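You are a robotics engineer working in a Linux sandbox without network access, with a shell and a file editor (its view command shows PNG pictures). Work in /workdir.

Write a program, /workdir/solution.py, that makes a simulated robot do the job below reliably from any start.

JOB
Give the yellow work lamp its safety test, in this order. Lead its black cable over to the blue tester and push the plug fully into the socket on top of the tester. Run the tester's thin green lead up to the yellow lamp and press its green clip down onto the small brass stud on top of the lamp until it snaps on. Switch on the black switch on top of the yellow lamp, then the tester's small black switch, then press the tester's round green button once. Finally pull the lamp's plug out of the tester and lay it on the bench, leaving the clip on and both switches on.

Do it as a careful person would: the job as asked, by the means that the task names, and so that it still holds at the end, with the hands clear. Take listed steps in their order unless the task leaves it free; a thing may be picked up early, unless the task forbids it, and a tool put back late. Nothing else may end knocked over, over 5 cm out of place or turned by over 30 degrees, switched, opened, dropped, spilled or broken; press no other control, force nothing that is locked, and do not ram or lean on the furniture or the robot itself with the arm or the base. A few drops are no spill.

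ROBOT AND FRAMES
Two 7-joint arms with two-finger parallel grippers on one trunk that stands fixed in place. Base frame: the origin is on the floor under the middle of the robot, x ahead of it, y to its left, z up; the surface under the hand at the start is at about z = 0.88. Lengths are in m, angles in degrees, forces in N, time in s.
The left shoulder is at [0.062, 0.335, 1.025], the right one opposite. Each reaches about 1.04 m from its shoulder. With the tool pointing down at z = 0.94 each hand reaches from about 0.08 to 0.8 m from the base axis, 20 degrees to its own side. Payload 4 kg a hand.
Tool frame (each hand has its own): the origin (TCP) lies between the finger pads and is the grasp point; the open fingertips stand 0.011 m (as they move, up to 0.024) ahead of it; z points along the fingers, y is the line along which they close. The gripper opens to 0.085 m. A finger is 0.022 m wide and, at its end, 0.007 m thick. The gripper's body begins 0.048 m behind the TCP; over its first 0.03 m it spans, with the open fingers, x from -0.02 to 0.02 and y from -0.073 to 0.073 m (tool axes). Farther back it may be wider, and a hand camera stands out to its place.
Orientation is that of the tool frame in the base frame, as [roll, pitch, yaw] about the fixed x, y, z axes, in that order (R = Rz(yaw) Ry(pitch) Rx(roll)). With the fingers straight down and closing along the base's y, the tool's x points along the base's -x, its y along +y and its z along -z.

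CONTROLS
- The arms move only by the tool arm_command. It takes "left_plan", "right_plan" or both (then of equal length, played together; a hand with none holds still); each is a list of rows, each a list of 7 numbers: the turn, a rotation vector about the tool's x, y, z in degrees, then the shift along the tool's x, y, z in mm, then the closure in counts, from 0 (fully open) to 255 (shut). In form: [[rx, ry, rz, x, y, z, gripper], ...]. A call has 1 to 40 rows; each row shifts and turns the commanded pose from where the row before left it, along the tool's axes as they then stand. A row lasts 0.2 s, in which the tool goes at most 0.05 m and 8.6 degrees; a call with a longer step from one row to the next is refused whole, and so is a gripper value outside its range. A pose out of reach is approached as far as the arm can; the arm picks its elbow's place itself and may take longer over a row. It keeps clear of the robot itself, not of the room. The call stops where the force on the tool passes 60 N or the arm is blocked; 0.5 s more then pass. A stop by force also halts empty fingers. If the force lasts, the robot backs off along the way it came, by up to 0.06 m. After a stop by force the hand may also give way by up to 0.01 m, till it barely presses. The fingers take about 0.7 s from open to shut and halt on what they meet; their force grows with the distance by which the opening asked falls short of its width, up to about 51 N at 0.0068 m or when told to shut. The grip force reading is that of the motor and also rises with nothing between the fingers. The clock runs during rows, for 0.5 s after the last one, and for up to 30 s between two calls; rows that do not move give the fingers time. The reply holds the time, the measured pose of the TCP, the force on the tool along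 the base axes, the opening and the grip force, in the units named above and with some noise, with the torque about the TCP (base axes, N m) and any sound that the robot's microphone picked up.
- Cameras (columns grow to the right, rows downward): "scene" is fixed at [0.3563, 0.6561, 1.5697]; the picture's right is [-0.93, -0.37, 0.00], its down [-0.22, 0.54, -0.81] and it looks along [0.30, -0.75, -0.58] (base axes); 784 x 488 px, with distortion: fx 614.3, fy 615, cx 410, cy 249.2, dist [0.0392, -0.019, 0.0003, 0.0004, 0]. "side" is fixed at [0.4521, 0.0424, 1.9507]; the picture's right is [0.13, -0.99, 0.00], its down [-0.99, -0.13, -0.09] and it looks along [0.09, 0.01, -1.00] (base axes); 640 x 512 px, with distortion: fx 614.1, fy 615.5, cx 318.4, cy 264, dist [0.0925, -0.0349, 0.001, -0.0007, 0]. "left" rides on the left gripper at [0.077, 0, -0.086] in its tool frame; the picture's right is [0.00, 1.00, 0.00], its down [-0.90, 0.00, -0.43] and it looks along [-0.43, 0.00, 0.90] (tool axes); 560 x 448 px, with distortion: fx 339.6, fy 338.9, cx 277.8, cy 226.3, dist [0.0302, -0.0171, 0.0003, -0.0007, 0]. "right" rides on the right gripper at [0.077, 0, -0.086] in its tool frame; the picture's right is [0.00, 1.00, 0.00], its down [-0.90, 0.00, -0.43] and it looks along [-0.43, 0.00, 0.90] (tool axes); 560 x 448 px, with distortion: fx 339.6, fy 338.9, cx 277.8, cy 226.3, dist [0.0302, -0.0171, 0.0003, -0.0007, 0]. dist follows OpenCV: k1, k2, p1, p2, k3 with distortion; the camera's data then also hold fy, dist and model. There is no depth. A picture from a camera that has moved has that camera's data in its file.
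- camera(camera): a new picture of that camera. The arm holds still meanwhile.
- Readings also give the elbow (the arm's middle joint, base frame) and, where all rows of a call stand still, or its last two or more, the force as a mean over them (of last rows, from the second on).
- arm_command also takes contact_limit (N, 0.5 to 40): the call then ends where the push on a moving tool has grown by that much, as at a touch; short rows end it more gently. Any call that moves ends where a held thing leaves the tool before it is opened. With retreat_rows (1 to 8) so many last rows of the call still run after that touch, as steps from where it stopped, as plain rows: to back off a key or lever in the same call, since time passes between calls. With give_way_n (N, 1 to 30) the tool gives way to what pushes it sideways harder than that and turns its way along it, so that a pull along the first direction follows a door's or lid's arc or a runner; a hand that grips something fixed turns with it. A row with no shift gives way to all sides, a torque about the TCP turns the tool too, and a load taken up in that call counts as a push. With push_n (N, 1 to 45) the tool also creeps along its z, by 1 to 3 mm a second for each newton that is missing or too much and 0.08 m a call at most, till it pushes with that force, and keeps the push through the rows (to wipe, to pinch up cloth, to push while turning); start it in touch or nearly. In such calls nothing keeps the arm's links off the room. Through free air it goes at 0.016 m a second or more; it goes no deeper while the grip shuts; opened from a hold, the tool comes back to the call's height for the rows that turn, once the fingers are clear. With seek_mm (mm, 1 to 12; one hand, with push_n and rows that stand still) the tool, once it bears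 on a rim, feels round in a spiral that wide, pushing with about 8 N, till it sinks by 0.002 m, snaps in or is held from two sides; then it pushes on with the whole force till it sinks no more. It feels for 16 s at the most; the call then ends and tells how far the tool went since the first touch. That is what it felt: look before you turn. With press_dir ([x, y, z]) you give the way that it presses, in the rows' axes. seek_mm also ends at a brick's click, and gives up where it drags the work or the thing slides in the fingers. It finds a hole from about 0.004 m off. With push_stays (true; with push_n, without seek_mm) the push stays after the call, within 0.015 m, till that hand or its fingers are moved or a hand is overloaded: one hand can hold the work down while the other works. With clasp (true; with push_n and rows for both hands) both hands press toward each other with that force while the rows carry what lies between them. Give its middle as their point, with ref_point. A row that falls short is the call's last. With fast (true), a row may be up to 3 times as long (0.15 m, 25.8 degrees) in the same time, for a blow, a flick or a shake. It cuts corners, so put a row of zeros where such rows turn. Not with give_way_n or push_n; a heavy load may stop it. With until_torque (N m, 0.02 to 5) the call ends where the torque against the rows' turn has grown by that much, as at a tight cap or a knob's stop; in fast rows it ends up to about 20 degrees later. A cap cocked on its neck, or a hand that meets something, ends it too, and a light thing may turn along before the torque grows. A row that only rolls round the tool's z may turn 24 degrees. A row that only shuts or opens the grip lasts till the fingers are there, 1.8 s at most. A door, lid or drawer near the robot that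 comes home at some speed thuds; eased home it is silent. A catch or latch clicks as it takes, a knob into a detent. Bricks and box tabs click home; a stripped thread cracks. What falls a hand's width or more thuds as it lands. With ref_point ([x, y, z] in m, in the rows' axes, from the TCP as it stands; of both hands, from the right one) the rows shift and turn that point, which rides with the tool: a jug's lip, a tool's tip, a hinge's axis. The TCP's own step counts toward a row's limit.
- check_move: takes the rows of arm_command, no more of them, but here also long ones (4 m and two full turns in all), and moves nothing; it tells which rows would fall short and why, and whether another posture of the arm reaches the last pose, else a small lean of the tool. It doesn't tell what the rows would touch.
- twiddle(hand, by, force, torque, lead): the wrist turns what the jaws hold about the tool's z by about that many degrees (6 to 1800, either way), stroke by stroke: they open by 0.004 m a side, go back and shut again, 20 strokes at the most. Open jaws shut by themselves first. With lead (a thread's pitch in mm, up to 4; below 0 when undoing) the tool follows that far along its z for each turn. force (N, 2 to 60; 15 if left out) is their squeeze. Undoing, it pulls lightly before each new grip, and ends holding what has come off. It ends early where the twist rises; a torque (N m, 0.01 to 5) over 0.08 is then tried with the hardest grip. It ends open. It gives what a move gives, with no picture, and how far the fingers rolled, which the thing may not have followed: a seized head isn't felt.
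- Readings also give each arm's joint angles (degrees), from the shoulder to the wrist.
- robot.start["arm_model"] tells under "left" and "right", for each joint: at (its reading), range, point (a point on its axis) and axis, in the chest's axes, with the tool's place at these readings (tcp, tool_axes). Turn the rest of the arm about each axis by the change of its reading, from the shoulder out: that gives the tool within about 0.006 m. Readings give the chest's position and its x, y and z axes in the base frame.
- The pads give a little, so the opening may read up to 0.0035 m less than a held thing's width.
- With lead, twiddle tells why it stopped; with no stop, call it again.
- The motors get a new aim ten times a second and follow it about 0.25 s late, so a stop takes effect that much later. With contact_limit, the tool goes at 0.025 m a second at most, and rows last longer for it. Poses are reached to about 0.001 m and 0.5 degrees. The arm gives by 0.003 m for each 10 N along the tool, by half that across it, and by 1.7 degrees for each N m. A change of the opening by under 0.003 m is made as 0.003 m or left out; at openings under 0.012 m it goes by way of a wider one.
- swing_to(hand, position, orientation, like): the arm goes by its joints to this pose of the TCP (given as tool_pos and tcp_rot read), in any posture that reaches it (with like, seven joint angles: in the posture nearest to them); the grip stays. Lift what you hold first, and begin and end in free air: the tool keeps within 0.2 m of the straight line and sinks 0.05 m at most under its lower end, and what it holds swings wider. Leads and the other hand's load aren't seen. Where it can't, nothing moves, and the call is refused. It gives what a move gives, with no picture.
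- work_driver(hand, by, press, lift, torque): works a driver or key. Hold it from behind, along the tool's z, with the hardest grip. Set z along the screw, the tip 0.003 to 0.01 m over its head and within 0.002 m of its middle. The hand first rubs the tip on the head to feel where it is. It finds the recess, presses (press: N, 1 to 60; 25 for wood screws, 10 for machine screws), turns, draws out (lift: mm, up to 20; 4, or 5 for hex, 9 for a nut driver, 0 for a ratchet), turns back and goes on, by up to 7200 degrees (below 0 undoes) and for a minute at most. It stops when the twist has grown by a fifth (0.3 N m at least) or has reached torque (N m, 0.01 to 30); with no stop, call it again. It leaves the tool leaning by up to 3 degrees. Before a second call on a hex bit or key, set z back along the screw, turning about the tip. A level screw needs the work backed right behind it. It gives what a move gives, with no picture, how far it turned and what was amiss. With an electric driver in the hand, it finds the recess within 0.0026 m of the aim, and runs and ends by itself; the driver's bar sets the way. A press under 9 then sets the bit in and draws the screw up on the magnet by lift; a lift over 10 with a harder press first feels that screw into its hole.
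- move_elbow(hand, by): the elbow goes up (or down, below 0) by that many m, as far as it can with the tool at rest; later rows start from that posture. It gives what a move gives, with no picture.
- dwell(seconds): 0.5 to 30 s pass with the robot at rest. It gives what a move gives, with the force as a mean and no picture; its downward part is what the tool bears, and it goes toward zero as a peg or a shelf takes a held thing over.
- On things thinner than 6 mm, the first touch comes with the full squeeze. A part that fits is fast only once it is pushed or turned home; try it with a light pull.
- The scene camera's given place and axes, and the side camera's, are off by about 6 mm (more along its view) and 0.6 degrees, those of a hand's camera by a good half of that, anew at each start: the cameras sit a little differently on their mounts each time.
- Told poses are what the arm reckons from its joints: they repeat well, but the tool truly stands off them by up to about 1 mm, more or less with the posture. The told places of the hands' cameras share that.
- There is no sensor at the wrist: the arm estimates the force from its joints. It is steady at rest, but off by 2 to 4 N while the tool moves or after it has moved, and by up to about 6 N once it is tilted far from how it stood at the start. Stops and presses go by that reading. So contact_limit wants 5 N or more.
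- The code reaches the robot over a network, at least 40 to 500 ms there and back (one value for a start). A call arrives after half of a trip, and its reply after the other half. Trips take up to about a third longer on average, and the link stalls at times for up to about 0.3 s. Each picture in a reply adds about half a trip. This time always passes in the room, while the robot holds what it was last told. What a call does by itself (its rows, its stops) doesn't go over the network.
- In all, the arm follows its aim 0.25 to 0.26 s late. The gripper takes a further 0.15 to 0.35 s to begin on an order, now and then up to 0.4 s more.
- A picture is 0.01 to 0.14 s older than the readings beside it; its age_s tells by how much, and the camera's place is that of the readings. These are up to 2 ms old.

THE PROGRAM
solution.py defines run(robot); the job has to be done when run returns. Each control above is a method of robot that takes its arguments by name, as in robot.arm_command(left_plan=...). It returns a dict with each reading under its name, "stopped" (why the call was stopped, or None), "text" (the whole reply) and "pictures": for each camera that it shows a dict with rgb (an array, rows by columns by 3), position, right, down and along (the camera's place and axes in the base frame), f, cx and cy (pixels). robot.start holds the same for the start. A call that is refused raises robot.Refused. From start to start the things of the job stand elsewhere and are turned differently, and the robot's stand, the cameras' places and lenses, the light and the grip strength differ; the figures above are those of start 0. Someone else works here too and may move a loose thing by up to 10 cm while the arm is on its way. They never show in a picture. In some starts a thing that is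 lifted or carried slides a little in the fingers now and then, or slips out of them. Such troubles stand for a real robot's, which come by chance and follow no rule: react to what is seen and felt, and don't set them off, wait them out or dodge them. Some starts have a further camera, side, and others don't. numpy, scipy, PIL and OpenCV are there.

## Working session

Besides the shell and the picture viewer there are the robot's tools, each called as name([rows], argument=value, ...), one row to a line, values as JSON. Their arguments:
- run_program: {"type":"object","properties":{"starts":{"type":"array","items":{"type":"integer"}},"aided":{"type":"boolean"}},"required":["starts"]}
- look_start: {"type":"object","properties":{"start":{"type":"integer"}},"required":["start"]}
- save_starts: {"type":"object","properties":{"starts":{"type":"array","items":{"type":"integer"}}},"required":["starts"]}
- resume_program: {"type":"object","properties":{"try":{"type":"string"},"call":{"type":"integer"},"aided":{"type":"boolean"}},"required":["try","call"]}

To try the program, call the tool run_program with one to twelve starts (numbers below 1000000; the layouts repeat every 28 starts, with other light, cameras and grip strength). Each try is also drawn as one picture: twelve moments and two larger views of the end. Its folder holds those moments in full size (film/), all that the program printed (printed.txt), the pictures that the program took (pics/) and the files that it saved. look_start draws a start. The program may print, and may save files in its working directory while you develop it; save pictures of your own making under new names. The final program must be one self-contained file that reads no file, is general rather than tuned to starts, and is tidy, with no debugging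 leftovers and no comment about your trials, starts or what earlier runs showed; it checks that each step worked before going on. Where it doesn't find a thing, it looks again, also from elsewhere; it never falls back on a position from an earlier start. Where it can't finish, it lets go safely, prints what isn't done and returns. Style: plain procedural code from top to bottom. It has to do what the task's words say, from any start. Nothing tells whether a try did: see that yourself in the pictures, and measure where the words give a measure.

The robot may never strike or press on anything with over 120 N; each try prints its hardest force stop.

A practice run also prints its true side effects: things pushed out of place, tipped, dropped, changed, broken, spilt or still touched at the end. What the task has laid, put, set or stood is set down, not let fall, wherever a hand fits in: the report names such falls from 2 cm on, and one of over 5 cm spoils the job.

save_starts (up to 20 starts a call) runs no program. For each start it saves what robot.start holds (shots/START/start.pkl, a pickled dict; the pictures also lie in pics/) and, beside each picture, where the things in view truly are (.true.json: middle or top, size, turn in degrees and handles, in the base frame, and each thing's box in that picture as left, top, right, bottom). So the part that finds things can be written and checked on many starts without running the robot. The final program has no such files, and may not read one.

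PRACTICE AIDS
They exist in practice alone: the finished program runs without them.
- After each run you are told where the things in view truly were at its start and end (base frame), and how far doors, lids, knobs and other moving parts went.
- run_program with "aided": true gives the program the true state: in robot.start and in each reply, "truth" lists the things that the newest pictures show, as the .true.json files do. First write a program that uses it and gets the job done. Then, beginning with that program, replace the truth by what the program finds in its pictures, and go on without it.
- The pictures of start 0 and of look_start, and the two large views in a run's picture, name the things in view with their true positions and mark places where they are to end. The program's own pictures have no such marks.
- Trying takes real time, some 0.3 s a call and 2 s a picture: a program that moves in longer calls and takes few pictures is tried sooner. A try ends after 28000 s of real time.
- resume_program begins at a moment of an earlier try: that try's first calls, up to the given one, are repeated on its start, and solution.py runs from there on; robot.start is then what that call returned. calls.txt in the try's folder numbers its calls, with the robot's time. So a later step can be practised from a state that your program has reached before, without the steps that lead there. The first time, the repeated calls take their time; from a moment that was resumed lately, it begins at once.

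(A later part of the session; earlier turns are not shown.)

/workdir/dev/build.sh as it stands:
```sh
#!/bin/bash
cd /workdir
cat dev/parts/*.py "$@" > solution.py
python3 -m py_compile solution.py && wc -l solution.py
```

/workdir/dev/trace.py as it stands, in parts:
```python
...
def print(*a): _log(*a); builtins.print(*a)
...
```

View /workdir/runs/037_start172/film.png

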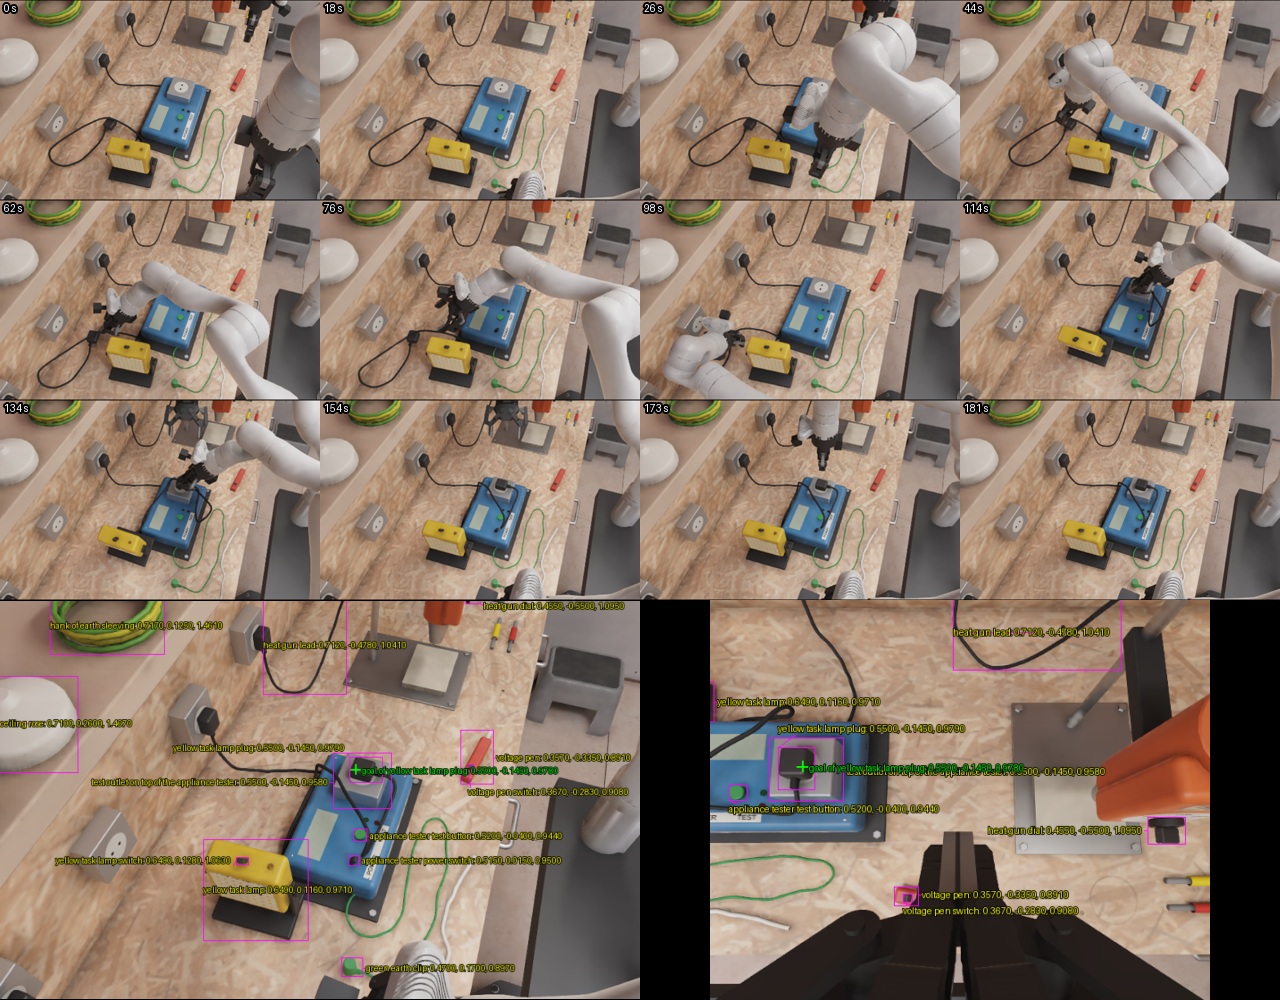

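```bash
cd /workdir && python3 -c "
from PIL import Image
fs=['06_98s','07_114s','08_134s','09_154s']
ims=[Image.open(f'runs/037_start172/film/{f}.png') for f in fs]
w,h=ims[0].size
print(w,h)
o=Image.new('RGB',(2*w,2*h))
for i,m in enumerate(ims): o.paste(m,((i%2)*w,(i//2)*h))
o.save('/tmp/a.png')"; grep "pic " runs/037_start172/trace.txt | cut -c1-100 | tail -14
```

```text
640 400
  48.1    #22 pic left plug [0.752, 0.047, 0.902] y173.0 t1 lamp [0.614, 0.165, 0.967] y-173.0 t0 cl
  65.4    #28 pic left plug [0.784, 0.112, 0.902] y-171.0 t1 lamp [0.614, 0.165, 0.967] y-173.0 t0 c
  68.4    #30 pic left plug [0.784, 0.112, 0.902] y-171.0 t1 lamp [0.614, 0.165, 0.967] y-173.0 t0 c
  72.8    #32 pic left plug [0.784, 0.112, 0.902] y-171.0 t1 lamp [0.614, 0.165, 0.967] y-173.0 t0 c
  76.2    #34 pic left plug [0.784, 0.112, 0.902] y-171.0 t1 lamp [0.614, 0.165, 0.967] y-173.0 t0 c
  89.7      #37 pic left plug [0.784, 0.112, 0.902] y-171.0 t1 lamp [0.614, 0.165, 0.967] y-173.0 t0
 108.2      #44 pic left plug [0.553, -0.036, 0.992] y-91.0 t8 lamp [0.644, 0.134, 0.97] y-177.0 t4 
 120.8    #48 pic right plug [0.551, -0.149, 1.023] y-90.0 t7 lamp [0.65, 0.125, 0.979] y179.0 t19
 120.8    #49 pic left plug [0.551, -0.149, 1.023] y-90.0 t7 lamp [0.65, 0.125, 0.979] y179.0 t19
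 147.0  #60 pic left plug [0.55, -0.145, 0.98] y-90.0 t1 lamp [0.65, 0.125, 0.978] y179.0 t19
 147.0  #61 pic right plug [0.55, -0.145, 0.98] y-90.0 t1 lamp [0.65, 0.125, 0.978] y179.0 t19
 173.2  #72 pic left plug [0.55, -0.145, 0.979] y-90.0 t0 lamp [0.649, 0.116, 0.971] y-177.0 t4
 173.2  #73 pic right plug [0.55, -0.145, 0.979] y-90.0 t0 lamp [0.649, 0.116, 0.971] y-177.0 t4
 173.2  #74 pic scene plug [0.55, -0.145, 0.979] y-90.0 t0 lamp [0.649, 0.116, 0.971] y-177.0 t4
```

View /tmp/a.png

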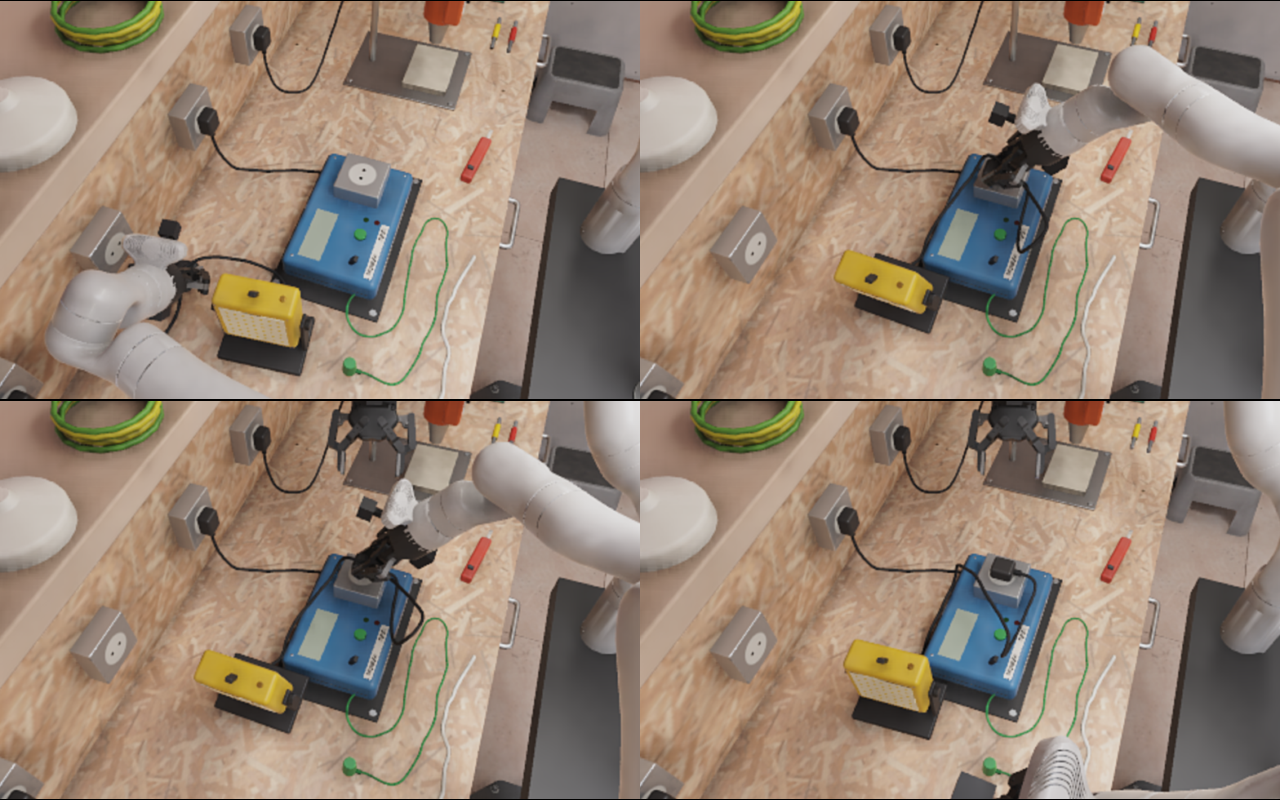

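```bash
cd /workdir && cat dev/parts/80_steps* dev/parts/99_run*
```

```text
# ---------------------------------------------------------------- the steps of the test

def push_plug_home(hand):
    """Pushes the held plug down into the socket, feeling for the holes if its pins stand on the face."""
    listen()
    move(hand, shifted(aim(hand), -(above_home(held_pose(hand)) + 0.002) * UP), pace=0.002, contact_limit=8)
    if above_home(held_pose(hand)) > 0.0135:
        press(hand, 15, seek_mm=6)
    press(hand, 25)
    if above_home(held_pose(hand)) > 0.0135 and not heard("snap"):
        return False
    press_till_snap(hand, (45,))
    known["plug"] = held_pose(hand)
    let_go(hand, known["grip width"] + 0.016)
    return True


def bring_in_low(hand, goal):
    """Brings the plug low over the socket from the lamp's side, so that the socket wipes the cable from under it."""
    side, load = known["tester"][:3, 1], load_of("plug", known["hold"])
    for aside, above in ((0.11, 0.012), (0.09, 0.025), (0.06, 0.035)):
        beside = shifted(goal, aside * side + above * UP)
        if awkwardness(hand, (beside @ inverse(known["hold"]))[None], opening(hand), load)[0] < 20:
            break
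    if carry(hand, "plug", beside):
        check_hold(hand, "plug", [take_picture(hand)])
        way = [shifted(goal, away * side + 0.026 * UP) @ inverse(known["hold"]) for away in (0.7 * aside, 0)]
        clear = np.isfinite(trace(hand, [way], opening(hand), load_of("plug", known["hold"]))[0])
        if clear and move(hand, *way, pace=0.01, contact_limit=15):
            return holds(hand)
    return holds(hand) and carry(hand, "plug", shifted(goal, 0.042 * UP))


def insert_plug(hand):
    """Takes the held plug to the socket, lines it up with the help of the other hand's camera and pushes it in."""
    goal = best_goal(hand, "plug", socket_goals() + stopovers("plug", socket_goals())) if known["firm"] else None
    if lift(hand):
        lead_round_lamp(hand, socket_goals()[0][0])
    if goal is None or on_bench(goal) or not holds(hand) or not bring_in_low(hand, goal):
        return False
    for aside in (0.0, 0.0, 0.004, -0.004):
        check_hold_from_aside(hand, "plug")
        above = shifted(goal, 0.024 * UP + aside * np.cross(measured(hand)[:3, 1], UP))
        settle_at(hand, above @ inverse(known["hold"]))
        if not holds(hand):
            return False
        if push_plug_home(hand):
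            return True
        move(hand, shifted(aim(hand), 0.03 * UP), pace=0.01)
    return False


def look_at_plug():
    """Checks on the plug in the socket with both hands' cameras, from where they are, or else looks for it."""
    views = [take_picture(hand) for hand in HANDS]
    measure_winding(views)
    if heard("snap") and socket_is_filled(views):
        return True
    pose, share = fit(views, SHAPES["plug"], known["plug"], (0.003, 0.003, 0.006, 4, 4, 4), (16, 10, 6, 3, 2))
    if share < 0.3:
        return socket_is_filled(views) or find_loose("plug")
    known["plug"] = pose
    return True


def hover_over(top, leave_out):
    """Brings shut fingertips over a point; gives the hand and the pose in which they touch it."""
    poses = np.array([backed(tool_pose(top, heading, tilt), tip_reach(0))
                      for heading in range(-90, 91, 15) for tilt in (0, 10, 20)])
    choices = []
    for hand in HANDS:
        costs = awkwardness(hand, poses, 0.0, None, leave_out + ("other arm",))
        costs += distance_between(poses, aim(hand)) + turn_between(poses, aim(hand)) / 200
        costs += angle_between(poses[:, :3, 2], -UP) / 20 + (angle_between(poses[:, :3, 0], (1, 0, 0)) / 90) ** 2
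        choices += [(cost, hand, pose) for cost, pose in zip(costs, poses) if np.isfinite(cost)]
    for _, hand, pose in sorted(choices, key=lambda choice: choice[0])[:4]:
        park(other_hand(hand))
        want_fingers(hand, 0)
        if travel(hand, shifted(pose, 0.05 * UP)):
            return hand, pose
    return None, None


def press_on_plug():
    """Presses a plug that stands in the socket down with the fingertips."""
    hand, touch = hover_over(placed(known["plug"], PLUG_HALF * UP), ("plug", "socket"))
    if hand:
        move(hand, shifted(touch, 0.01 * UP), pace=0.015)
        move(hand, shifted(touch, -0.02 * UP), pace=0.003, contact_limit=10)
        press_till_snap(hand, (25, 45))
        move(hand, shifted(aim(hand), 0.07 * UP), pace=0.02)


def stand_plug_in_socket():
    for _ in range(12):
        if not find_loose("plug"):
            return False
        if plug_in_socket():
            return True
        hand = take_hold("plug", socket_goals())
        if hand and not insert_plug(hand):
            put_away(hand, "plug", socket_goals())
        elif hand and look_at_plug() and plug_in_socket():
            return True
    return False


def plug_in():
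    """The plug is home once it snaps in. Where hard presses bring no snap, it is taken out for a new try."""
    for tries_left in (2, 1, 0):
        if not stand_plug_in_socket():
            return False
        for _ in range(2):
            if plug_in_socket() and not heard("snap"):
                press_on_plug()
                look_at_plug()
        if plug_in_socket() and (heard("snap") or not tries_left and above_home(known["plug"]) < 0.001):
            known["plug"] = seated(known["plug"])
            return True
        if plug_in_socket() and tries_left:
            unplug(socket_goals())
    return False


def stud_goals():
    """The clip's poses on the stud; its lead had better leave toward the tester and clear of the switch."""
    home = placed(known["lamp"], CLIP_HOME)
    to_tester, to_switch = bearing(placed(known["tester"], LEAD_START) - home), bearing(-known["lamp"][:3, 0])
    leads = np.arange(0, 360, 20)
    costs = (wrapped(leads - to_tester) / 100) ** 2 + 2 * (np.abs(wrapped(leads - to_switch)) < 50)
    return [(frame(turn(UP, lead + 90), home), cost) for lead, cost in zip(leads, costs)]


def snap_clip(hand):
    """Takes the held clip to the stud and presses till it snaps."""
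    for again in (False, True):
        suits = holds(hand) and known["firm"] and best_goal(hand, "clip", stud_goals()) is not None
        view = suits and check_lamp(hand, load_of("clip", known["hold"]))
        goal = carry_over(hand, "clip", stud_goals()) if view else None
        if goal is None:
            return False
        if again or known["taken from"][2, 2] < 0.5 or not check_hold(hand, "clip", [take_picture(hand)]):
            check_hold_from_aside(hand, "clip")
        settle_at(hand, shifted(goal, 0.008 * UP) @ inverse(known["hold"]))
        listen()
        move(hand, shifted(aim(hand), -0.02 * UP), pace=0.002, contact_limit=6)
        touches = holds(hand) and abs(held_pose(hand)[2, 3] - goal[2, 3]) < 0.011
        if touches and not press_till_snap(hand, (18, 30)):
            press(hand, 20, seek_mm=4)
            press_till_snap(hand, (45,))
        if heard("snap"):
            known["clip"] = goal
            let_go(hand, BARREL + 0.016)
            return True
        move(hand, shifted(aim(hand), 0.03 * UP), pace=0.01)
        park(other_hand(hand))
    return False


def clip_is_on(view):
    pose, share = fit([view], SHAPES["clip"], known["clip"], (0.002, 0.002, 0.002, 2, 2, 20), (12, 8, 5, 3, 2))
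    return share > 0.3 and distance_between(pose, known["clip"]) < 0.008


def clip_on():
    hand = nearer_hand(known["lamp"][:3, 3])
    park(other_hand(hand))
    check_lamp(hand)
    for _ in range(8):
        if not find_loose("clip"):
            return False
        if heard("snap") and np.linalg.norm(known["clip"][:3, 3] - placed(known["lamp"], CLIP_HOME)) < 0.006:
            known["clip is on"] = True
            return True
        hand = take_hold("clip", stud_goals())
        if hand is None:
            continue
        gripped_at = aim(hand)
        if not (lift(hand) and snap_clip(hand)):
            known["tried"].append((hand, gripped_at))
            put_away(hand, "clip", stud_goals())
        elif clip_is_on(take_picture(hand)):
            known["clip is on"] = True
            return True
    return False


def pivot_of(name):
    """The frame at a switch's pivot: the lever turns about x, and toward y for on."""
    if name == "lamp":
        return known["lamp"] @ frame(position=LAMP_PIVOT)
    return known["tester"] @ frame(turn(UP, -90), TESTER_PIVOT)


def switch_strokes(name):
    """Ways to grip a lever and turn it over that keep off the case under it, as tool poses, and a cost for each."""
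    corners = [(x, y, tip_reach(0.02), 0.0015) for x in (-0.011, 0.011) for y in (-0.019, 0.019)]
    balls, case = np.vstack([corners, hand_balls(0.022)]), boxes_of(CASES[name])
    strokes, costs = [], []
    ways = itertools.product(range(0, 360, 15), range(-90, 91, 6), (-15, -5), (0, -0.005, 0.005))
    for around, lean, end, aside in ways:
        leans = pivot_of(name) @ np.array([frame(turn((1, 0, 0), angle)) for angle in np.linspace(30, end, 4)])
        grip = grip_pose((0, 0, 0), around, lean, 0.007, 0.01) @ frame(position=(aside, 0, 0))
        cost = abs(math.sin(math.radians(2 * around))) / 2 + (end + 15) / 5 + 200 * abs(aside)
        for height in np.arange(0.012, 0.0211, 0.001):
            stroke = leans @ shifted(grip, height * UP)
            stroke = np.array([backed(stroke[0], 0.035), *stroke, backed(stroke[-1], 0.02)])
            centres = balls[:, :3] @ stroke[:, :3, :3].transpose(0, 2, 1) + stroke[:, None, :3, 3]
            if (room_at(centres, case) > balls[:, 3]).all():
                strokes.append(stroke)
                costs.append(cost + 100 * height)
                break
    return inverse(pivot_of(name)) @ np.array(strokes), np.array(costs)


def turn_lever(hand, name, stroke):
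    """Grips the lever and turns it about its pivot, which neither pushes nor tips what it sits on."""
    want_fingers(hand, 0.022)
    if not travel(hand, pivot_of(name) @ stroke[0]):
        return False
    if name == "lamp":
        pose, share = fit([take_picture(hand)], SHAPES["lamp"], known["lamp"], (0.002, 0.002, 0.0002, 0.1, 0.1, 1))
        if share < 0.3:
            return False
        place_lamp(pose, [])
    poses = pivot_of(name) @ stroke
    if not np.isfinite(trace(hand, [poses[1:]], 0.022, None, (f"{name} switch", CASES[name]))[0]):
        return False
    listen()
    if move(hand, poses[1], pace=0.005, contact_limit=8):
        set_fingers(hand, 0)
        if 0.005 < opening(hand) < 0.02:
            move(hand, *poses[2:5], pace=0.015)
        set_fingers(hand, 0.022)
    forget_strain(hand)
    move(hand, backed(aim(hand), 0.02), pace=0.015)
    return switch_is_on(take_picture(hand), pivot_of(name)) or heard("click")


def switch_on(name):
    strokes, stroke_costs = switch_strokes(name)
    tried = {hand: np.zeros(len(strokes)) for hand in HANDS}
    for attempt in range(5):
        if attempt and name == "lamp":
            view = check_lamp(nearer_hand(known["lamp"][:3, 3]))
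            if view and switch_is_on(view, pivot_of(name)):
                return True
        poses = pivot_of(name) @ strokes
        costs = {}
        for hand in HANDS:
            cost = awkwardness(hand, poses.reshape(-1, 4, 4), 0.022, None, (f"{name} switch", CASES[name], "other arm"))
            costs[hand] = cost.reshape(len(poses), -1).mean(axis=1) + stroke_costs + tried[hand]
            costs[hand] += distance_between(poses[:, 0], aim(hand)) + turn_between(poses[:, 0], aim(hand)) / 200
        hand = min(HANDS, key=lambda hand: costs[hand].min())
        best = np.argmin(costs[hand])
        if not np.isfinite(costs[hand][best]):
            return False
        park(other_hand(hand))
        if turn_lever(hand, name, strokes[best]):
            return True
        tried[hand] += 2 * (turn_between(strokes[:, 1], strokes[best, 1]) < 25)
    return False


def display(hand):
    """What the tester's display shows, as a unit vector of grey values."""
    view, steps = take_picture(hand), np.linspace(-1, 1, 60)
    points = placed(known["tester"], DISPLAY + grid(0.016 * steps, 0.045 * steps, 0.0))
    grey = sample(cv2.GaussianBlur(view["rgb"][..., 1], (0, 0), 1.5), project(view, points)).ravel()
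    return unit(grey - grey.mean())


def run_test():
    """Presses the button once and waits till the display changes again, at the test's end."""
    hand, touch = hover_over(placed(known["tester"], BUTTON), ("button", "tester"))
    if hand is None:
        return False
    ready = display(hand)
    for limit in (12, 25, 40):
        listen()
        move(hand, shifted(touch, 0.01 * UP), pace=0.015)
        move(hand, shifted(touch, -0.02 * UP), pace=0.003, contact_limit=limit)
        move(hand, shifted(touch, 0.05 * UP), pace=0.02)
        running = display(hand)
        if heard("click") or running @ ready < 0.8:
            for _ in range(6):
                call("dwell", seconds=2)
                if display(hand) @ running < 0.8:
                    break
            return True
    return False


def pull_plug(hand):
    """Pulls the gripped plug straight up; tells whether it came out and is still held."""
    start = aim(hand)
    if move(hand, shifted(start, 0.024 * UP), pace=0.003):
        move(hand, shifted(start, 0.055 * UP), pace=0.008)
    forget_strain(hand)
    return holds(hand) and above_home(held_pose(hand)) > 0.03


def unplug(onward=()):
    """Takes the plug out of the socket and to the bench, handy for any onward goals, and sees that it stays there."""
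    known["cable"] = np.zeros((0, 3))
    for _ in range(6):
        in_socket = plug_in_socket()
        hand = take_hold("plug", [])
        if hand and (pull_plug(hand) if in_socket else lift(hand)):
            check_hold(hand, "plug", [take_picture(hand)])
            lay_down(hand, "plug", onward)
        elif hand:
            known["tried"].append((hand, aim(hand)))
            known["plug"] = held_pose(hand) if holds(hand) else known["taken from"]
            let_go(hand, known["grip width"] + SPARE)
        if not find_loose("plug"):
            return False
        if on_bench(known["plug"]):
            return True
    return False


def get_ready():
    for hand in HANDS:
        if measured(hand)[2, 3] < 1.2:
            move(hand, shifted(measured(hand), 0.07 * UP))
        swing_to_rest(hand)
    for shift in (0.0, 0.05, -0.05):
        survey(shift)
        if "lamp" in known and find_tester():
            for place in places_for("clip", known["survey"], 1):
                known["clip"] = frame(position=place)
            return True
    return False


def still_set():
    """Whether the clip and both switches have stayed on."""
    hand = nearer_hand(placed(known["tester"], TESTER_PIVOT))
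    park(other_hand(hand))
    tester = look_at(hand, placed(known["tester"], TESTER_PIVOT), 0.24, from_above, unseen=("tester switch",))
    hand = nearer_hand(known["lamp"][:3, 3])
    park(other_hand(hand))
    lamp = check_lamp(hand)
    if not (tester and lamp):
        return False
    return clip_is_on(lamp) and switch_is_on(lamp, pivot_of("lamp")) and switch_is_on(tester, pivot_of("tester"))


def clear_away():
    """Lays down whatever is still held and takes both hands out of the way."""
    for hand in HANDS:
        if holds(hand):
            lay_down(hand, known["held"])
    for hand in HANDS:
        park(hand)


def run(robot):
    start = robot.start
    known.clear()
    known.update({"robot": robot, "reading": start, "model": start["arm_model"],
                  "chest": np.array(start["chest position"]), "random": np.random.default_rng(0),
                  "fixed cameras": [camera for camera in start["pictures"] if camera not in HANDS],
                  "closure": dict.fromkeys(HANDS, 0), "holder": None, "mount error": {}, "gain": {},
                  "sounds": [], "tried": [], "laid down": [], "clip is on": False})
    known["aim"] = {hand: measured(hand) for hand in HANDS}
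    steps = [("find the tester and the lamp", get_ready),
             ("plug the lamp into the tester", plug_in),
             ("snap the clip onto the stud", clip_on),
             ("switch the lamp on", lambda: switch_on("lamp")),
             ("switch the tester on", lambda: switch_on("tester")),
             ("press the test button", run_test),
             ("unplug the lamp and lay the plug on the bench", unplug),
             ("see that the clip and both switches are still on", still_set)]
    try:
        while steps and steps[0][1]():
            print("Done:", steps.pop(0)[0])
    except (robot.Refused, ArithmeticError, LookupError, ValueError, cv2.error) as trouble:
        print("Giving up:", repr(trouble))
    for words, _ in steps:
        print("Not done:", words)
    clear_away()
```

```bash
cd /workdir && dev/build.sh && wc -l solution.py && awk 'length>120' solution.py | head; python3 - <<'E'
import ast,re
src=open('solution.py').read()
t=ast.parse(src)
names=[n.name for n in t.body if isinstance(n,ast.FunctionDef)]
for n in t.body:
    if isinstance(n,ast.Assign):
        for x in ast.walk(n.targets[0]):
            if isinstance(x,ast.Name): names.append(x.id)
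for n in names:
    if len(re.findall(r'\b'+n+r'\b',src))<2: print('unused',n)
print(len(names), len(set(names)))
E
grep -n -i -E "trial|start [0-9]|earlier|debug|truth|open\(|pickle" solution.py | head; dev/build.sh dev/trace.py; wc -l solution.py
```

```text
2104 solution.py
2104 solution.py
216 216
2186 solution.py
2186 solution.py
```

run_program(starts=[336,337,338,341,342,343,344,345,349,350,352,353])

```text
start 336: the program ran to its end; ended at 264 s after 132 calls; force stops 0; side effects: none; picture: runs/038_start336/film.png
truly, at the start (base frame, m): yellow task lamp plug middle [0.871, 0.069, 0.902], turned 174.0 degrees; test outlet on top of the appliance tester middle [0.6, -0.195, 0.958], turned 90.0 degrees; yellow task lamp middle [0.613, 0.248, 0.967], turned 11.0 degrees; yellow task lamp switch middle [0.614, 0.243, 1.06], turned to -0.0 degrees (shut 0.0, open 60.0); appliance tester power switch middle [0.565, -0.035, 0.95], turned to -0.0 degrees (shut 0.0, open 60.0); appliance tester test button middle [0.57, -0.09, 0.944], slid to -0.0 (shut 0.0, open 0.004); voltage pen switch middle [0.417, -0.333, 0.908], turned to -0.0 degrees (shut 0.0, open 60.0); voltage pen middle [0.407, -0.385, 0.891], turned 170.0 degrees; earth test lead middle [0.459, -0.034, 0.883]; electrician bench second drawer middle [0.526, -0.312, 0.762], slid to 0.0 (shut 0.0, open 0.34); white flex offcut middle [0.382, 0.025, 0.883]; green earth clip middle [0.52, 0.12, 0.897], turned -90.0 degrees; heat gun lead middle [0.762, -0.528, 1.041]
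truly, at the end (base frame, m): yellow task lamp plug middle [0.752, -0.026, 0.902], turned 129.0 degrees; test outlet on top of the appliance tester middle [0.6, -0.195, 0.958], turned 90.0 degrees; yellow task lamp middle [0.613, 0.247, 0.967], turned 11.0 degrees; yellow task lamp switch middle [0.612, 0.252, 1.06], turned to 60.0 degrees (shut 0.0, open 60.0); appliance tester power switch middle [0.575, -0.035, 0.95], turned to 60.0 degrees (shut 0.0, open 60.0); appliance tester test button middle [0.57, -0.09, 0.944], slid to -0.0 (shut 0.0, open 0.004); heat gun dial middle [0.505, -0.6, 1.095], turned to 0.0 degrees (shut 0.0, open 120.0); red task lamp switch middle [0.645, 0.43, 1.06], turned to -0.0 degrees (shut 0.0, open 60.0); green earth clip middle [0.652, 0.255, 1.071], turned -9.0 degrees; voltage pen switch middle [0.417, -0.333, 0.908], turned to -0.0 degrees (shut 0.0, open 60.0); voltage pen middle [0.407, -0.385, 0.891], turned 170.0 degrees; red task lamp middle [0.65, 0.43, 0.967], turned -90.0 degrees; cross screwdriver middle [0.753, -0.25, 1.465], turned -92.0 degrees; heat gun lead middle [0.762, -0.528, 1.041]
truly, parts that move: yellow task lamp switch turns from 0 (shut) to 60 (open) degrees: -0 at the start, -0 to 60 on the way, 60 at the end; appliance tester power switch turns from 0 (shut) to 60 (open) degrees: -0 at the start, -0 to 60 on the way, 60 at the end; appliance tester test button slides from 0 (shut) to 4 (open) mm: -0 at the start, -0 to 2.6 on the way, -0 at the end; voltage pen switch turns from 0 (shut) to 60 (open) degrees: -0 at the start, -0 to -0 on the way, -0 at the end; electrician bench second drawer slides from 0 (shut) to 340 (open) mm: 0 at the start, 0 to 0 on the way, 0 at the end; red task lamp switch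 turns from 0 (shut) to 60 (open) degrees: -0 at the start, -0 to -0 on the way, -0 at the end; electrician bench first drawer slides from 0 (shut) to 340 (open) mm: 0 at the start, 0 to 0 on the way, 0 at the end; heat gun dial turns from 0 (shut) to 120 (open) degrees: 0 at the start, 0 to 0 on the way, 0 at the end
Done: find the tester and the lamp
Done: plug the lamp into the tester
Done: snap the clip onto the stud
Done: switch the lamp on
Done: switch the tester on
Done: press the test button
Done: unplug the lamp and lay the plug on the bench
Done: see that the clip and both switches are still on

start 337: the program ran to its end; ended at 315 s after 144 calls; force stops 0; side effects: none; picture: runs/038_start337/film.png
truly, at the start (base frame, m): yellow task lamp plug middle [0.926, 0.038, 0.902], turned -175.0 degrees; test outlet on top of the appliance tester middle [0.65, -0.195, 0.958], turned 90.0 degrees; yellow task lamp middle [0.545, 0.397, 0.967], turned 105.0 degrees; yellow task lamp switch middle [0.55, 0.398, 1.06], turned to -0.0 degrees (shut 0.0, open 60.0); appliance tester power switch middle [0.615, -0.035, 0.95], turned to -0.0 degrees (shut 0.0, open 60.0); appliance tester test button middle [0.62, -0.09, 0.944], slid to -0.0 (shut 0.0, open 0.004); voltage pen switch middle [0.467, -0.333, 0.908], turned to -0.0 degrees (shut 0.0, open 60.0); voltage pen middle [0.457, -0.385, 0.891], turned 170.0 degrees; heat gun dial middle [0.555, -0.6, 1.095], turned to 0.0 degrees (shut 0.0, open 120.0); earth test lead middle [0.509, -0.034, 0.883]; electrician bench second drawer middle [0.576, -0.312, 0.762], slid to 0.0 (shut 0.0, open 0.34); white flex offcut middle [0.432, 0.025, 0.883]
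truly, at the end (base frame, m): yellow task lamp plug middle [0.84, -0.085, 0.902], turned 123.0 degrees; test outlet on top of the appliance tester middle [0.65, -0.195, 0.958], turned 90.0 degrees; yellow task lamp middle [0.548, 0.399, 0.967], turned 109.0 degrees; yellow task lamp switch middle [0.544, 0.397, 1.06], turned to 60.0 degrees (shut 0.0, open 60.0); appliance tester power switch middle [0.625, -0.035, 0.95], turned to 60.0 degrees (shut 0.0, open 60.0); appliance tester test button middle [0.62, -0.09, 0.944], slid to -0.0 (shut 0.0, open 0.004); green earth clip middle [0.535, 0.437, 1.071], turned -39.0 degrees; heat gun dial middle [0.555, -0.6, 1.095], turned to 0.0 degrees (shut 0.0, open 120.0); red task lamp switch middle [0.695, 0.43, 1.06], turned to -0.0 degrees (shut 0.0, open 60.0); voltage pen switch middle [0.467, -0.333, 0.908], turned to -0.0 degrees (shut 0.0, open 60.0); voltage pen middle [0.457, -0.385, 0.891], turned 170.0 degrees; earth test lead middle [0.504, 0.166, 0.916]; red task lamp middle [0.7, 0.43, 0.967], turned -90.0 degrees; ceiling rose middle [0.81, 0.41, 1.467], turned -89.0 degrees; ceiling rose middle [0.81, 0.31, 1.467], turned -89.0 degrees; cross screwdriver middle [0.803, -0.25, 1.465], turned -92.0 degrees
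truly, parts that move: yellow task lamp switch turns from 0 (shut) to 60 (open) degrees: -0 at the start, -0 to 60 on the way, 60 at the end; appliance tester power switch turns from 0 (shut) to 60 (open) degrees: -0 at the start, -0 to 60 on the way, 60 at the end; appliance tester test button slides from 0 (shut) to 4 (open) mm: -0 at the start, -0 to 3.5 on the way, -0 at the end; voltage pen switch turns from 0 (shut) to 60 (open) degrees: -0 at the start, -0 to -0 on the way, -0 at the end; heat gun dial turns from 0 (shut) to 120 (open) degrees: 0 at the start, 0 to 0 on the way, 0 at the end; electrician bench second drawer slides from 0 (shut) to 340 (open) mm: 0 at the start, 0 to 0 on the way, 0 at the end; red task lamp switch turns from 0 (shut) to 60 (open) degrees: -0 at the start, -0 to -0 on the way, -0 at the end; electrician bench first drawer slides from 0 (shut) to 340 (open) mm: 0 at the start, 0 to 0 on the way, 0 at the end
Done: find the tester and the lamp
Done: plug the lamp into the tester
Done: snap the clip onto the stud
Done: switch the lamp on
Done: switch the tester on
Done: press the test button
Done: unplug the lamp and lay the plug on the bench
Done: see that the clip and both switches are still on

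start 338: the program ran to its end; ended at 317 s after 131 calls; force stops 0; side effects: none; picture: runs/038_start338/film.png
truly, at the start (base frame, m): yellow task lamp plug middle [0.744, 0.128, 0.902], turned 169.0 degrees; test outlet on top of the appliance tester middle [0.55, -0.195, 0.958], turned 90.0 degrees; yellow task lamp middle [0.548, 0.254, 0.967], turned -26.0 degrees; yellow task lamp switch middle [0.546, 0.25, 1.06], turned to -0.0 degrees (shut 0.0, open 60.0); appliance tester power switch middle [0.515, -0.035, 0.95], turned to -0.0 degrees (shut 0.0, open 60.0); appliance tester test button middle [0.52, -0.09, 0.944], slid to -0.0 (shut 0.0, open 0.004); voltage pen switch middle [0.367, -0.333, 0.908], turned to -0.0 degrees (shut 0.0, open 60.0); voltage pen middle [0.357, -0.385, 0.891], turned 170.0 degrees; heat gun dial middle [0.455, -0.6, 1.095], turned to 0.0 degrees (shut 0.0, open 120.0); electrician bench second drawer middle [0.476, -0.312, 0.762], slid to 0.0 (shut 0.0, open 0.34); earth test lead middle [0.409, -0.034, 0.883]; heat gun lead middle [0.712, -0.528, 1.041]; green earth clip middle [0.47, 0.12, 0.897], turned -90.0 degrees; ceiling rose middle [0.71, 0.21, 1.467], turned -88.0 degrees; white flex offcut middle [0.332, 0.025, 0.883]; red task lamp switch middle [0.595, 0.43, 1.06], turned to -0.0 degrees (shut 0.0, open 60.0)
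truly, at the end (base frame, m): yellow task lamp plug middle [0.712, -0.086, 0.902], turned 149.0 degrees; test outlet on top of the appliance tester middle [0.55, -0.195, 0.958], turned 90.0 degrees; yellow task lamp middle [0.548, 0.254, 0.967], turned -26.0 degrees; yellow task lamp switch middle [0.55, 0.259, 1.06], turned to 60.0 degrees (shut 0.0, open 60.0); appliance tester power switch middle [0.525, -0.035, 0.95], turned to 60.0 degrees (shut 0.0, open 60.0); appliance tester test button middle [0.52, -0.09, 0.944], slid to -0.0 (shut 0.0, open 0.004); red task lamp switch middle [0.595, 0.43, 1.06], turned to -0.0 degrees (shut 0.0, open 60.0); green earth clip middle [0.584, 0.237, 1.071], turned -50.0 degrees; heat gun dial middle [0.455, -0.6, 1.095], turned to 0.0 degrees (shut 0.0, open 120.0); ceiling rose middle [0.71, 0.31, 1.467], turned -89.0 degrees; ceiling rose middle [0.71, 0.41, 1.467], turned -89.0 degrees; red task lamp middle [0.6, 0.43, 0.967], turned -90.0 degrees; cross screwdriver middle [0.703, -0.25, 1.465], turned -92.0 degrees; voltage pen switch middle [0.367, -0.333, 0.908], turned to -0.0 degrees (shut 0.0, open 60.0); ceiling rose middle [0.71, 0.21, 1.467], turned -88.0 degrees; voltage pen middle [0.357, -0.385, 0.891], turned 170.0 degrees
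truly, parts that move: yellow task lamp switch turns from 0 (shut) to 60 (open) degrees: -0 at the start, -0 to 60 on the way, 60 at the end; appliance tester power switch turns from 0 (shut) to 60 (open) degrees: -0 at the start, -0 to 60 on the way, 60 at the end; appliance tester test button slides from 0 (shut) to 4 (open) mm: -0 at the start, -0 to 2.5 on the way, -0 at the end; voltage pen switch turns from 0 (shut) to 60 (open) degrees: -0 at the start, -0 to -0 on the way, -0 at the end; heat gun dial turns from 0 (shut) to 120 (open) degrees: 0 at the start, 0 to 0 on the way, 0 at the end; electrician bench second drawer slides from 0 (shut) to 340 (open) mm: 0 at the start, 0 to 0 on the way, 0 at the end; red task lamp switch turns from 0 (shut) to 60 (open) degrees: -0 at the start, -0 to -0 on the way, -0 at the end; electrician bench first drawer slides from 0 (shut) to 340 (open) mm: 0 at the start, 0 to 0 on the way, 0 at the end
Done: find the tester and the lamp
Done: plug the lamp into the tester
Done: snap the clip onto the stud
Done: switch the lamp on
Done: switch the tester on
Done: press the test button
Done: unplug the lamp and lay the plug on the bench
Done: see that the clip and both switches are still on

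start 341: the program ran to its end; ended at 272 s after 134 calls; force stops 0; side effects: none; picture: runs/038_start341/film.png
truly, at the start (base frame, m): yellow task lamp plug middle [0.786, -0.051, 0.902], turned -103.0 degrees; test outlet on top of the appliance tester middle [0.55, -0.245, 0.958], turned 90.0 degrees; yellow task lamp middle [0.434, 0.33, 0.967], turned -139.0 degrees; yellow task lamp switch middle [0.431, 0.334, 1.06], turned to -0.0 degrees (shut 0.0, open 60.0); appliance tester power switch middle [0.515, -0.085, 0.95], turned to -0.0 degrees (shut 0.0, open 60.0); appliance tester test button middle [0.52, -0.14, 0.944], slid to -0.0 (shut 0.0, open 0.004); voltage pen switch middle [0.367, -0.383, 0.908], turned to -0.0 degrees (shut 0.0, open 60.0); voltage pen middle [0.357, -0.435, 0.891], turned 170.0 degrees; heat gun dial middle [0.455, -0.65, 1.095], turned to 0.0 degrees (shut 0.0, open 120.0); earth test lead middle [0.409, -0.084, 0.883]; electrician bench second drawer middle [0.476, -0.362, 0.762], slid to 0.0 (shut 0.0, open 0.34); red task lamp switch middle [0.595, 0.38, 1.06], turned to -0.0 degrees (shut 0.0, open 60.0); white flex offcut middle [0.332, -0.025, 0.883]; heat gun lead middle [0.712, -0.578, 1.041]; green earth clip middle [0.47, 0.07, 0.897], turned -90.0 degrees; ceiling rose middle [0.71, 0.16, 1.467], turned -88.0 degrees
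truly, at the end (base frame, m): yellow task lamp plug middle [0.705, -0.136, 0.9], turned -104.0 degrees; test outlet on top of the appliance tester middle [0.55, -0.245, 0.958], turned 90.0 degrees; yellow task lamp middle [0.433, 0.33, 0.967], turned -139.0 degrees; yellow task lamp switch middle [0.436, 0.327, 1.06], turned to 60.0 degrees (shut 0.0, open 60.0); appliance tester power switch middle [0.525, -0.085, 0.95], turned to 60.0 degrees (shut 0.0, open 60.0); appliance tester test button middle [0.52, -0.14, 0.944], slid to -0.0 (shut 0.0, open 0.004); green earth clip middle [0.403, 0.304, 1.071], turned -26.0 degrees; red task lamp switch middle [0.595, 0.38, 1.06], turned to -0.0 degrees (shut 0.0, open 60.0); heat gun dial middle [0.455, -0.65, 1.095], turned to 0.0 degrees (shut 0.0, open 120.0); ceiling rose middle [0.71, 0.36, 1.467], turned -89.0 degrees; cross screwdriver middle [0.703, -0.3, 1.465], turned -92.0 degrees; red task lamp middle [0.6, 0.38, 0.967], turned -90.0 degrees; ceiling rose middle [0.71, 0.26, 1.467], turned -89.0 degrees; voltage pen switch middle [0.367, -0.383, 0.908], turned to -0.0 degrees (shut 0.0, open 60.0); box of cable clips middle [0.697, -0.492, 1.472], turned -92.0 degrees; voltage pen middle [0.357, -0.435, 0.891], turned 170.0 degrees
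truly, parts that move: yellow task lamp switch turns from 0 (shut) to 60 (open) degrees: -0 at the start, -0 to 60 on the way, 60 at the end; appliance tester power switch turns from 0 (shut) to 60 (open) degrees: -0 at the start, -0 to 60 on the way, 60 at the end; appliance tester test button slides from 0 (shut) to 4 (open) mm: -0 at the start, -0 to 3.5 on the way, -0 at the end; voltage pen switch turns from 0 (shut) to 60 (open) degrees: -0 at the start, -0 to -0 on the way, -0 at the end; heat gun dial turns from 0 (shut) to 120 (open) degrees: 0 at the start, 0 to 0 on the way, 0 at the end; electrician bench second drawer slides from 0 (shut) to 340 (open) mm: 0 at the start, 0 to 0 on the way, 0 at the end; red task lamp switch turns from 0 (shut) to 60 (open) degrees: -0 at the start, -0 to -0 on the way, -0 at the end; electrician bench first drawer slides from 0 (shut) to 340 (open) mm: 0 at the start, 0 to 0 on the way, 0 at the end
Done: find the tester and the lamp
Done: plug the lamp into the tester
Done: snap the clip onto the stud
Done: switch the lamp on
Done: switch the tester on
Done: press the test button
Done: unplug the lamp and lay the plug on the bench
Done: see that the clip and both switches are still on

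start 342: the program ran to its end; ended at 296 s after 127 calls; force stops 0; side effects: none; picture: runs/038_start342/film.png
truly, at the start (base frame, m): yellow task lamp plug middle [0.901, 0.158, 0.901], turned -162.0 degrees; test outlet on top of the appliance tester middle [0.65, -0.195, 0.958], turned 90.0 degrees; yellow task lamp middle [0.494, 0.356, 0.967], turned -163.0 degrees; yellow task lamp switch middle [0.493, 0.361, 1.06], turned to -0.0 degrees (shut 0.0, open 60.0); appliance tester power switch middle [0.615, -0.035, 0.95], turned to -0.0 degrees (shut 0.0, open 60.0); appliance tester test button middle [0.62, -0.09, 0.944], slid to -0.0 (shut 0.0, open 0.004); voltage pen switch middle [0.467, -0.333, 0.908], turned to -0.0 degrees (shut 0.0, open 60.0); voltage pen middle [0.457, -0.385, 0.891], turned 170.0 degrees; heat gun dial middle [0.555, -0.6, 1.095], turned to 0.0 degrees (shut 0.0, open 120.0); earth test lead middle [0.509, -0.034, 0.883]; electrician bench second drawer middle [0.576, -0.312, 0.762], slid to 0.0 (shut 0.0, open 0.34); white flex offcut middle [0.432, 0.025, 0.883]
truly, at the end (base frame, m): yellow task lamp plug middle [0.849, -0.086, 0.901], turned 152.0 degrees; test outlet on top of the appliance tester middle [0.65, -0.195, 0.958], turned 90.0 degrees; yellow task lamp middle [0.494, 0.356, 0.967], turned -163.0 degrees; yellow task lamp switch middle [0.495, 0.351, 1.06], turned to 60.0 degrees (shut 0.0, open 60.0); appliance tester power switch middle [0.625, -0.035, 0.95], turned to 60.0 degrees (shut 0.0, open 60.0); appliance tester test button middle [0.62, -0.09, 0.944], slid to -0.0 (shut 0.0, open 0.004); green earth clip middle [0.456, 0.344, 1.071], turned -29.0 degrees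; heat gun dial middle [0.555, -0.6, 1.095], turned to 0.0 degrees (shut 0.0, open 120.0); red task lamp switch middle [0.695, 0.43, 1.06], turned to -0.0 degrees (shut 0.0, open 60.0); voltage pen switch middle [0.467, -0.333, 0.908], turned to -0.0 degrees (shut 0.0, open 60.0); voltage pen middle [0.457, -0.385, 0.891], turned 170.0 degrees; red task lamp middle [0.7, 0.43, 0.967], turned -90.0 degrees; earth test lead middle [0.427, 0.152, 0.895]; ceiling rose middle [0.81, 0.41, 1.467], turned -89.0 degrees; ceiling rose middle [0.81, 0.31, 1.467], turned -89.0 degrees; cross screwdriver middle [0.803, -0.25, 1.465], turned -92.0 degrees
truly, parts that move: yellow task lamp switch turns from 0 (shut) to 60 (open) degrees: -0 at the start, -0 to 60 on the way, 60 at the end; appliance tester power switch turns from 0 (shut) to 60 (open) degrees: -0 at the start, -0 to 60 on the way, 60 at the end; appliance tester test button slides from 0 (shut) to 4 (open) mm: -0 at the start, -0 to 2.7 on the way, -0 at the end; voltage pen switch turns from 0 (shut) to 60 (open) degrees: -0 at the start, -0 to -0 on the way, -0 at the end; heat gun dial turns from 0 (shut) to 120 (open) degrees: 0 at the start, 0 to 0 on the way, 0 at the end; electrician bench second drawer slides from 0 (shut) to 340 (open) mm: 0 at the start, 0 to 0 on the way, 0 at the end; red task lamp switch turns from 0 (shut) to 60 (open) degrees: -0 at the start, -0 to -0 on the way, -0 at the end; electrician bench first drawer slides from 0 (shut) to 340 (open) mm: 0 at the start, 0 to 0 on the way, 0 at the end
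Done: find the tester and the lamp
Done: plug the lamp into the tester
Done: snap the clip onto the stud
Done: switch the lamp on
Done: switch the tester on
Done: press the test button
Done: unplug the lamp and lay the plug on the bench
Done: see that the clip and both switches are still on

start 343: the program ran to its end; ended at 267 s after 130 calls; force stops 0; side effects: none; picture: runs/038_start343/film.png
truly, at the start (base frame, m): yellow task lamp plug middle [0.822, 0.161, 0.902], turned -116.0 degrees; test outlet on top of the appliance tester middle [0.55, -0.195, 0.958], turned 90.0 degrees; yellow task lamp middle [0.55, 0.272, 0.967], turned 169.0 degrees; yellow task lamp switch middle [0.551, 0.277, 1.06], turned to -0.0 degrees (shut 0.0, open 60.0); appliance tester power switch middle [0.515, -0.035, 0.95], turned to -0.0 degrees (shut 0.0, open 60.0); appliance tester test button middle [0.52, -0.09, 0.944], slid to -0.0 (shut 0.0, open 0.004); voltage pen switch middle [0.367, -0.333, 0.908], turned to -0.0 degrees (shut 0.0, open 60.0); voltage pen middle [0.357, -0.385, 0.891], turned 170.0 degrees; heat gun dial middle [0.455, -0.6, 1.095], turned to 0.0 degrees (shut 0.0, open 120.0); electrician bench second drawer middle [0.476, -0.312, 0.762], slid to 0.0 (shut 0.0, open 0.34); earth test lead middle [0.409, -0.034, 0.883]; heat gun lead middle [0.712, -0.528, 1.041]; green earth clip middle [0.47, 0.12, 0.897], turned -90.0 degrees; red task lamp switch middle [0.595, 0.43, 1.06], turned to -0.0 degrees (shut 0.0, open 60.0); ceiling rose middle [0.71, 0.21, 1.467], turned -88.0 degrees; white flex offcut middle [0.332, 0.025, 0.883]
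truly, at the end (base frame, m): yellow task lamp plug middle [0.701, -0.075, 0.903], turned -132.0 degrees; test outlet on top of the appliance tester middle [0.55, -0.195, 0.958], turned 90.0 degrees; yellow task lamp middle [0.55, 0.272, 0.967], turned 169.0 degrees; yellow task lamp switch middle [0.549, 0.267, 1.06], turned to 60.0 degrees (shut 0.0, open 60.0); appliance tester power switch middle [0.525, -0.035, 0.95], turned to 60.0 degrees (shut 0.0, open 60.0); appliance tester test button middle [0.52, -0.09, 0.944], slid to -0.0 (shut 0.0, open 0.004); green earth clip middle [0.511, 0.28, 1.071], turned -30.0 degrees; red task lamp switch middle [0.595, 0.43, 1.06], turned to -0.0 degrees (shut 0.0, open 60.0); heat gun dial middle [0.455, -0.6, 1.095], turned to 0.0 degrees (shut 0.0, open 120.0); ceiling rose middle [0.71, 0.41, 1.467], turned -89.0 degrees; ceiling rose middle [0.71, 0.31, 1.467], turned -89.0 degrees; red task lamp middle [0.6, 0.43, 0.967], turned -90.0 degrees; cross screwdriver middle [0.703, -0.25, 1.465], turned -92.0 degrees; voltage pen switch middle [0.367, -0.333, 0.908], turned to -0.0 degrees (shut 0.0, open 60.0); ceiling rose middle [0.71, 0.21, 1.467], turned -88.0 degrees; voltage pen middle [0.357, -0.385, 0.891], turned 170.0 degrees
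truly, parts that move: yellow task lamp switch turns from 0 (shut) to 60 (open) degrees: -0 at the start, -0 to 60 on the way, 60 at the end; appliance tester power switch turns from 0 (shut) to 60 (open) degrees: -0 at the start, -0 to 60 on the way, 60 at the end; appliance tester test button slides from 0 (shut) to 4 (open) mm: -0 at the start, -0 to 2.7 on the way, -0 at the end; voltage pen switch turns from 0 (shut) to 60 (open) degrees: -0 at the start, -0 to -0 on the way, -0 at the end; heat gun dial turns from 0 (shut) to 120 (open) degrees: 0 at the start, 0 to 0 on the way, 0 at the end; electrician bench second drawer slides from 0 (shut) to 340 (open) mm: 0 at the start, 0 to 0 on the way, 0 at the end; red task lamp switch turns from 0 (shut) to 60 (open) degrees: -0 at the start, -0 to -0 on the way, -0 at the end; electrician bench first drawer slides from 0 (shut) to 340 (open) mm: 0 at the start, 0 to 0 on the way, 0 at the end
Done: find the tester and the lamp
Done: plug the lamp into the tester
Done: snap the clip onto the stud
Done: switch the lamp on
Done: switch the tester on
Done: press the test button
Done: unplug the lamp and lay the plug on the bench
Done: see that the clip and both switches are still on

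start 344: the program ran to its end; ended at 269 s after 137 calls; force stops 0; side effects: none; picture: runs/038_start344/film.png
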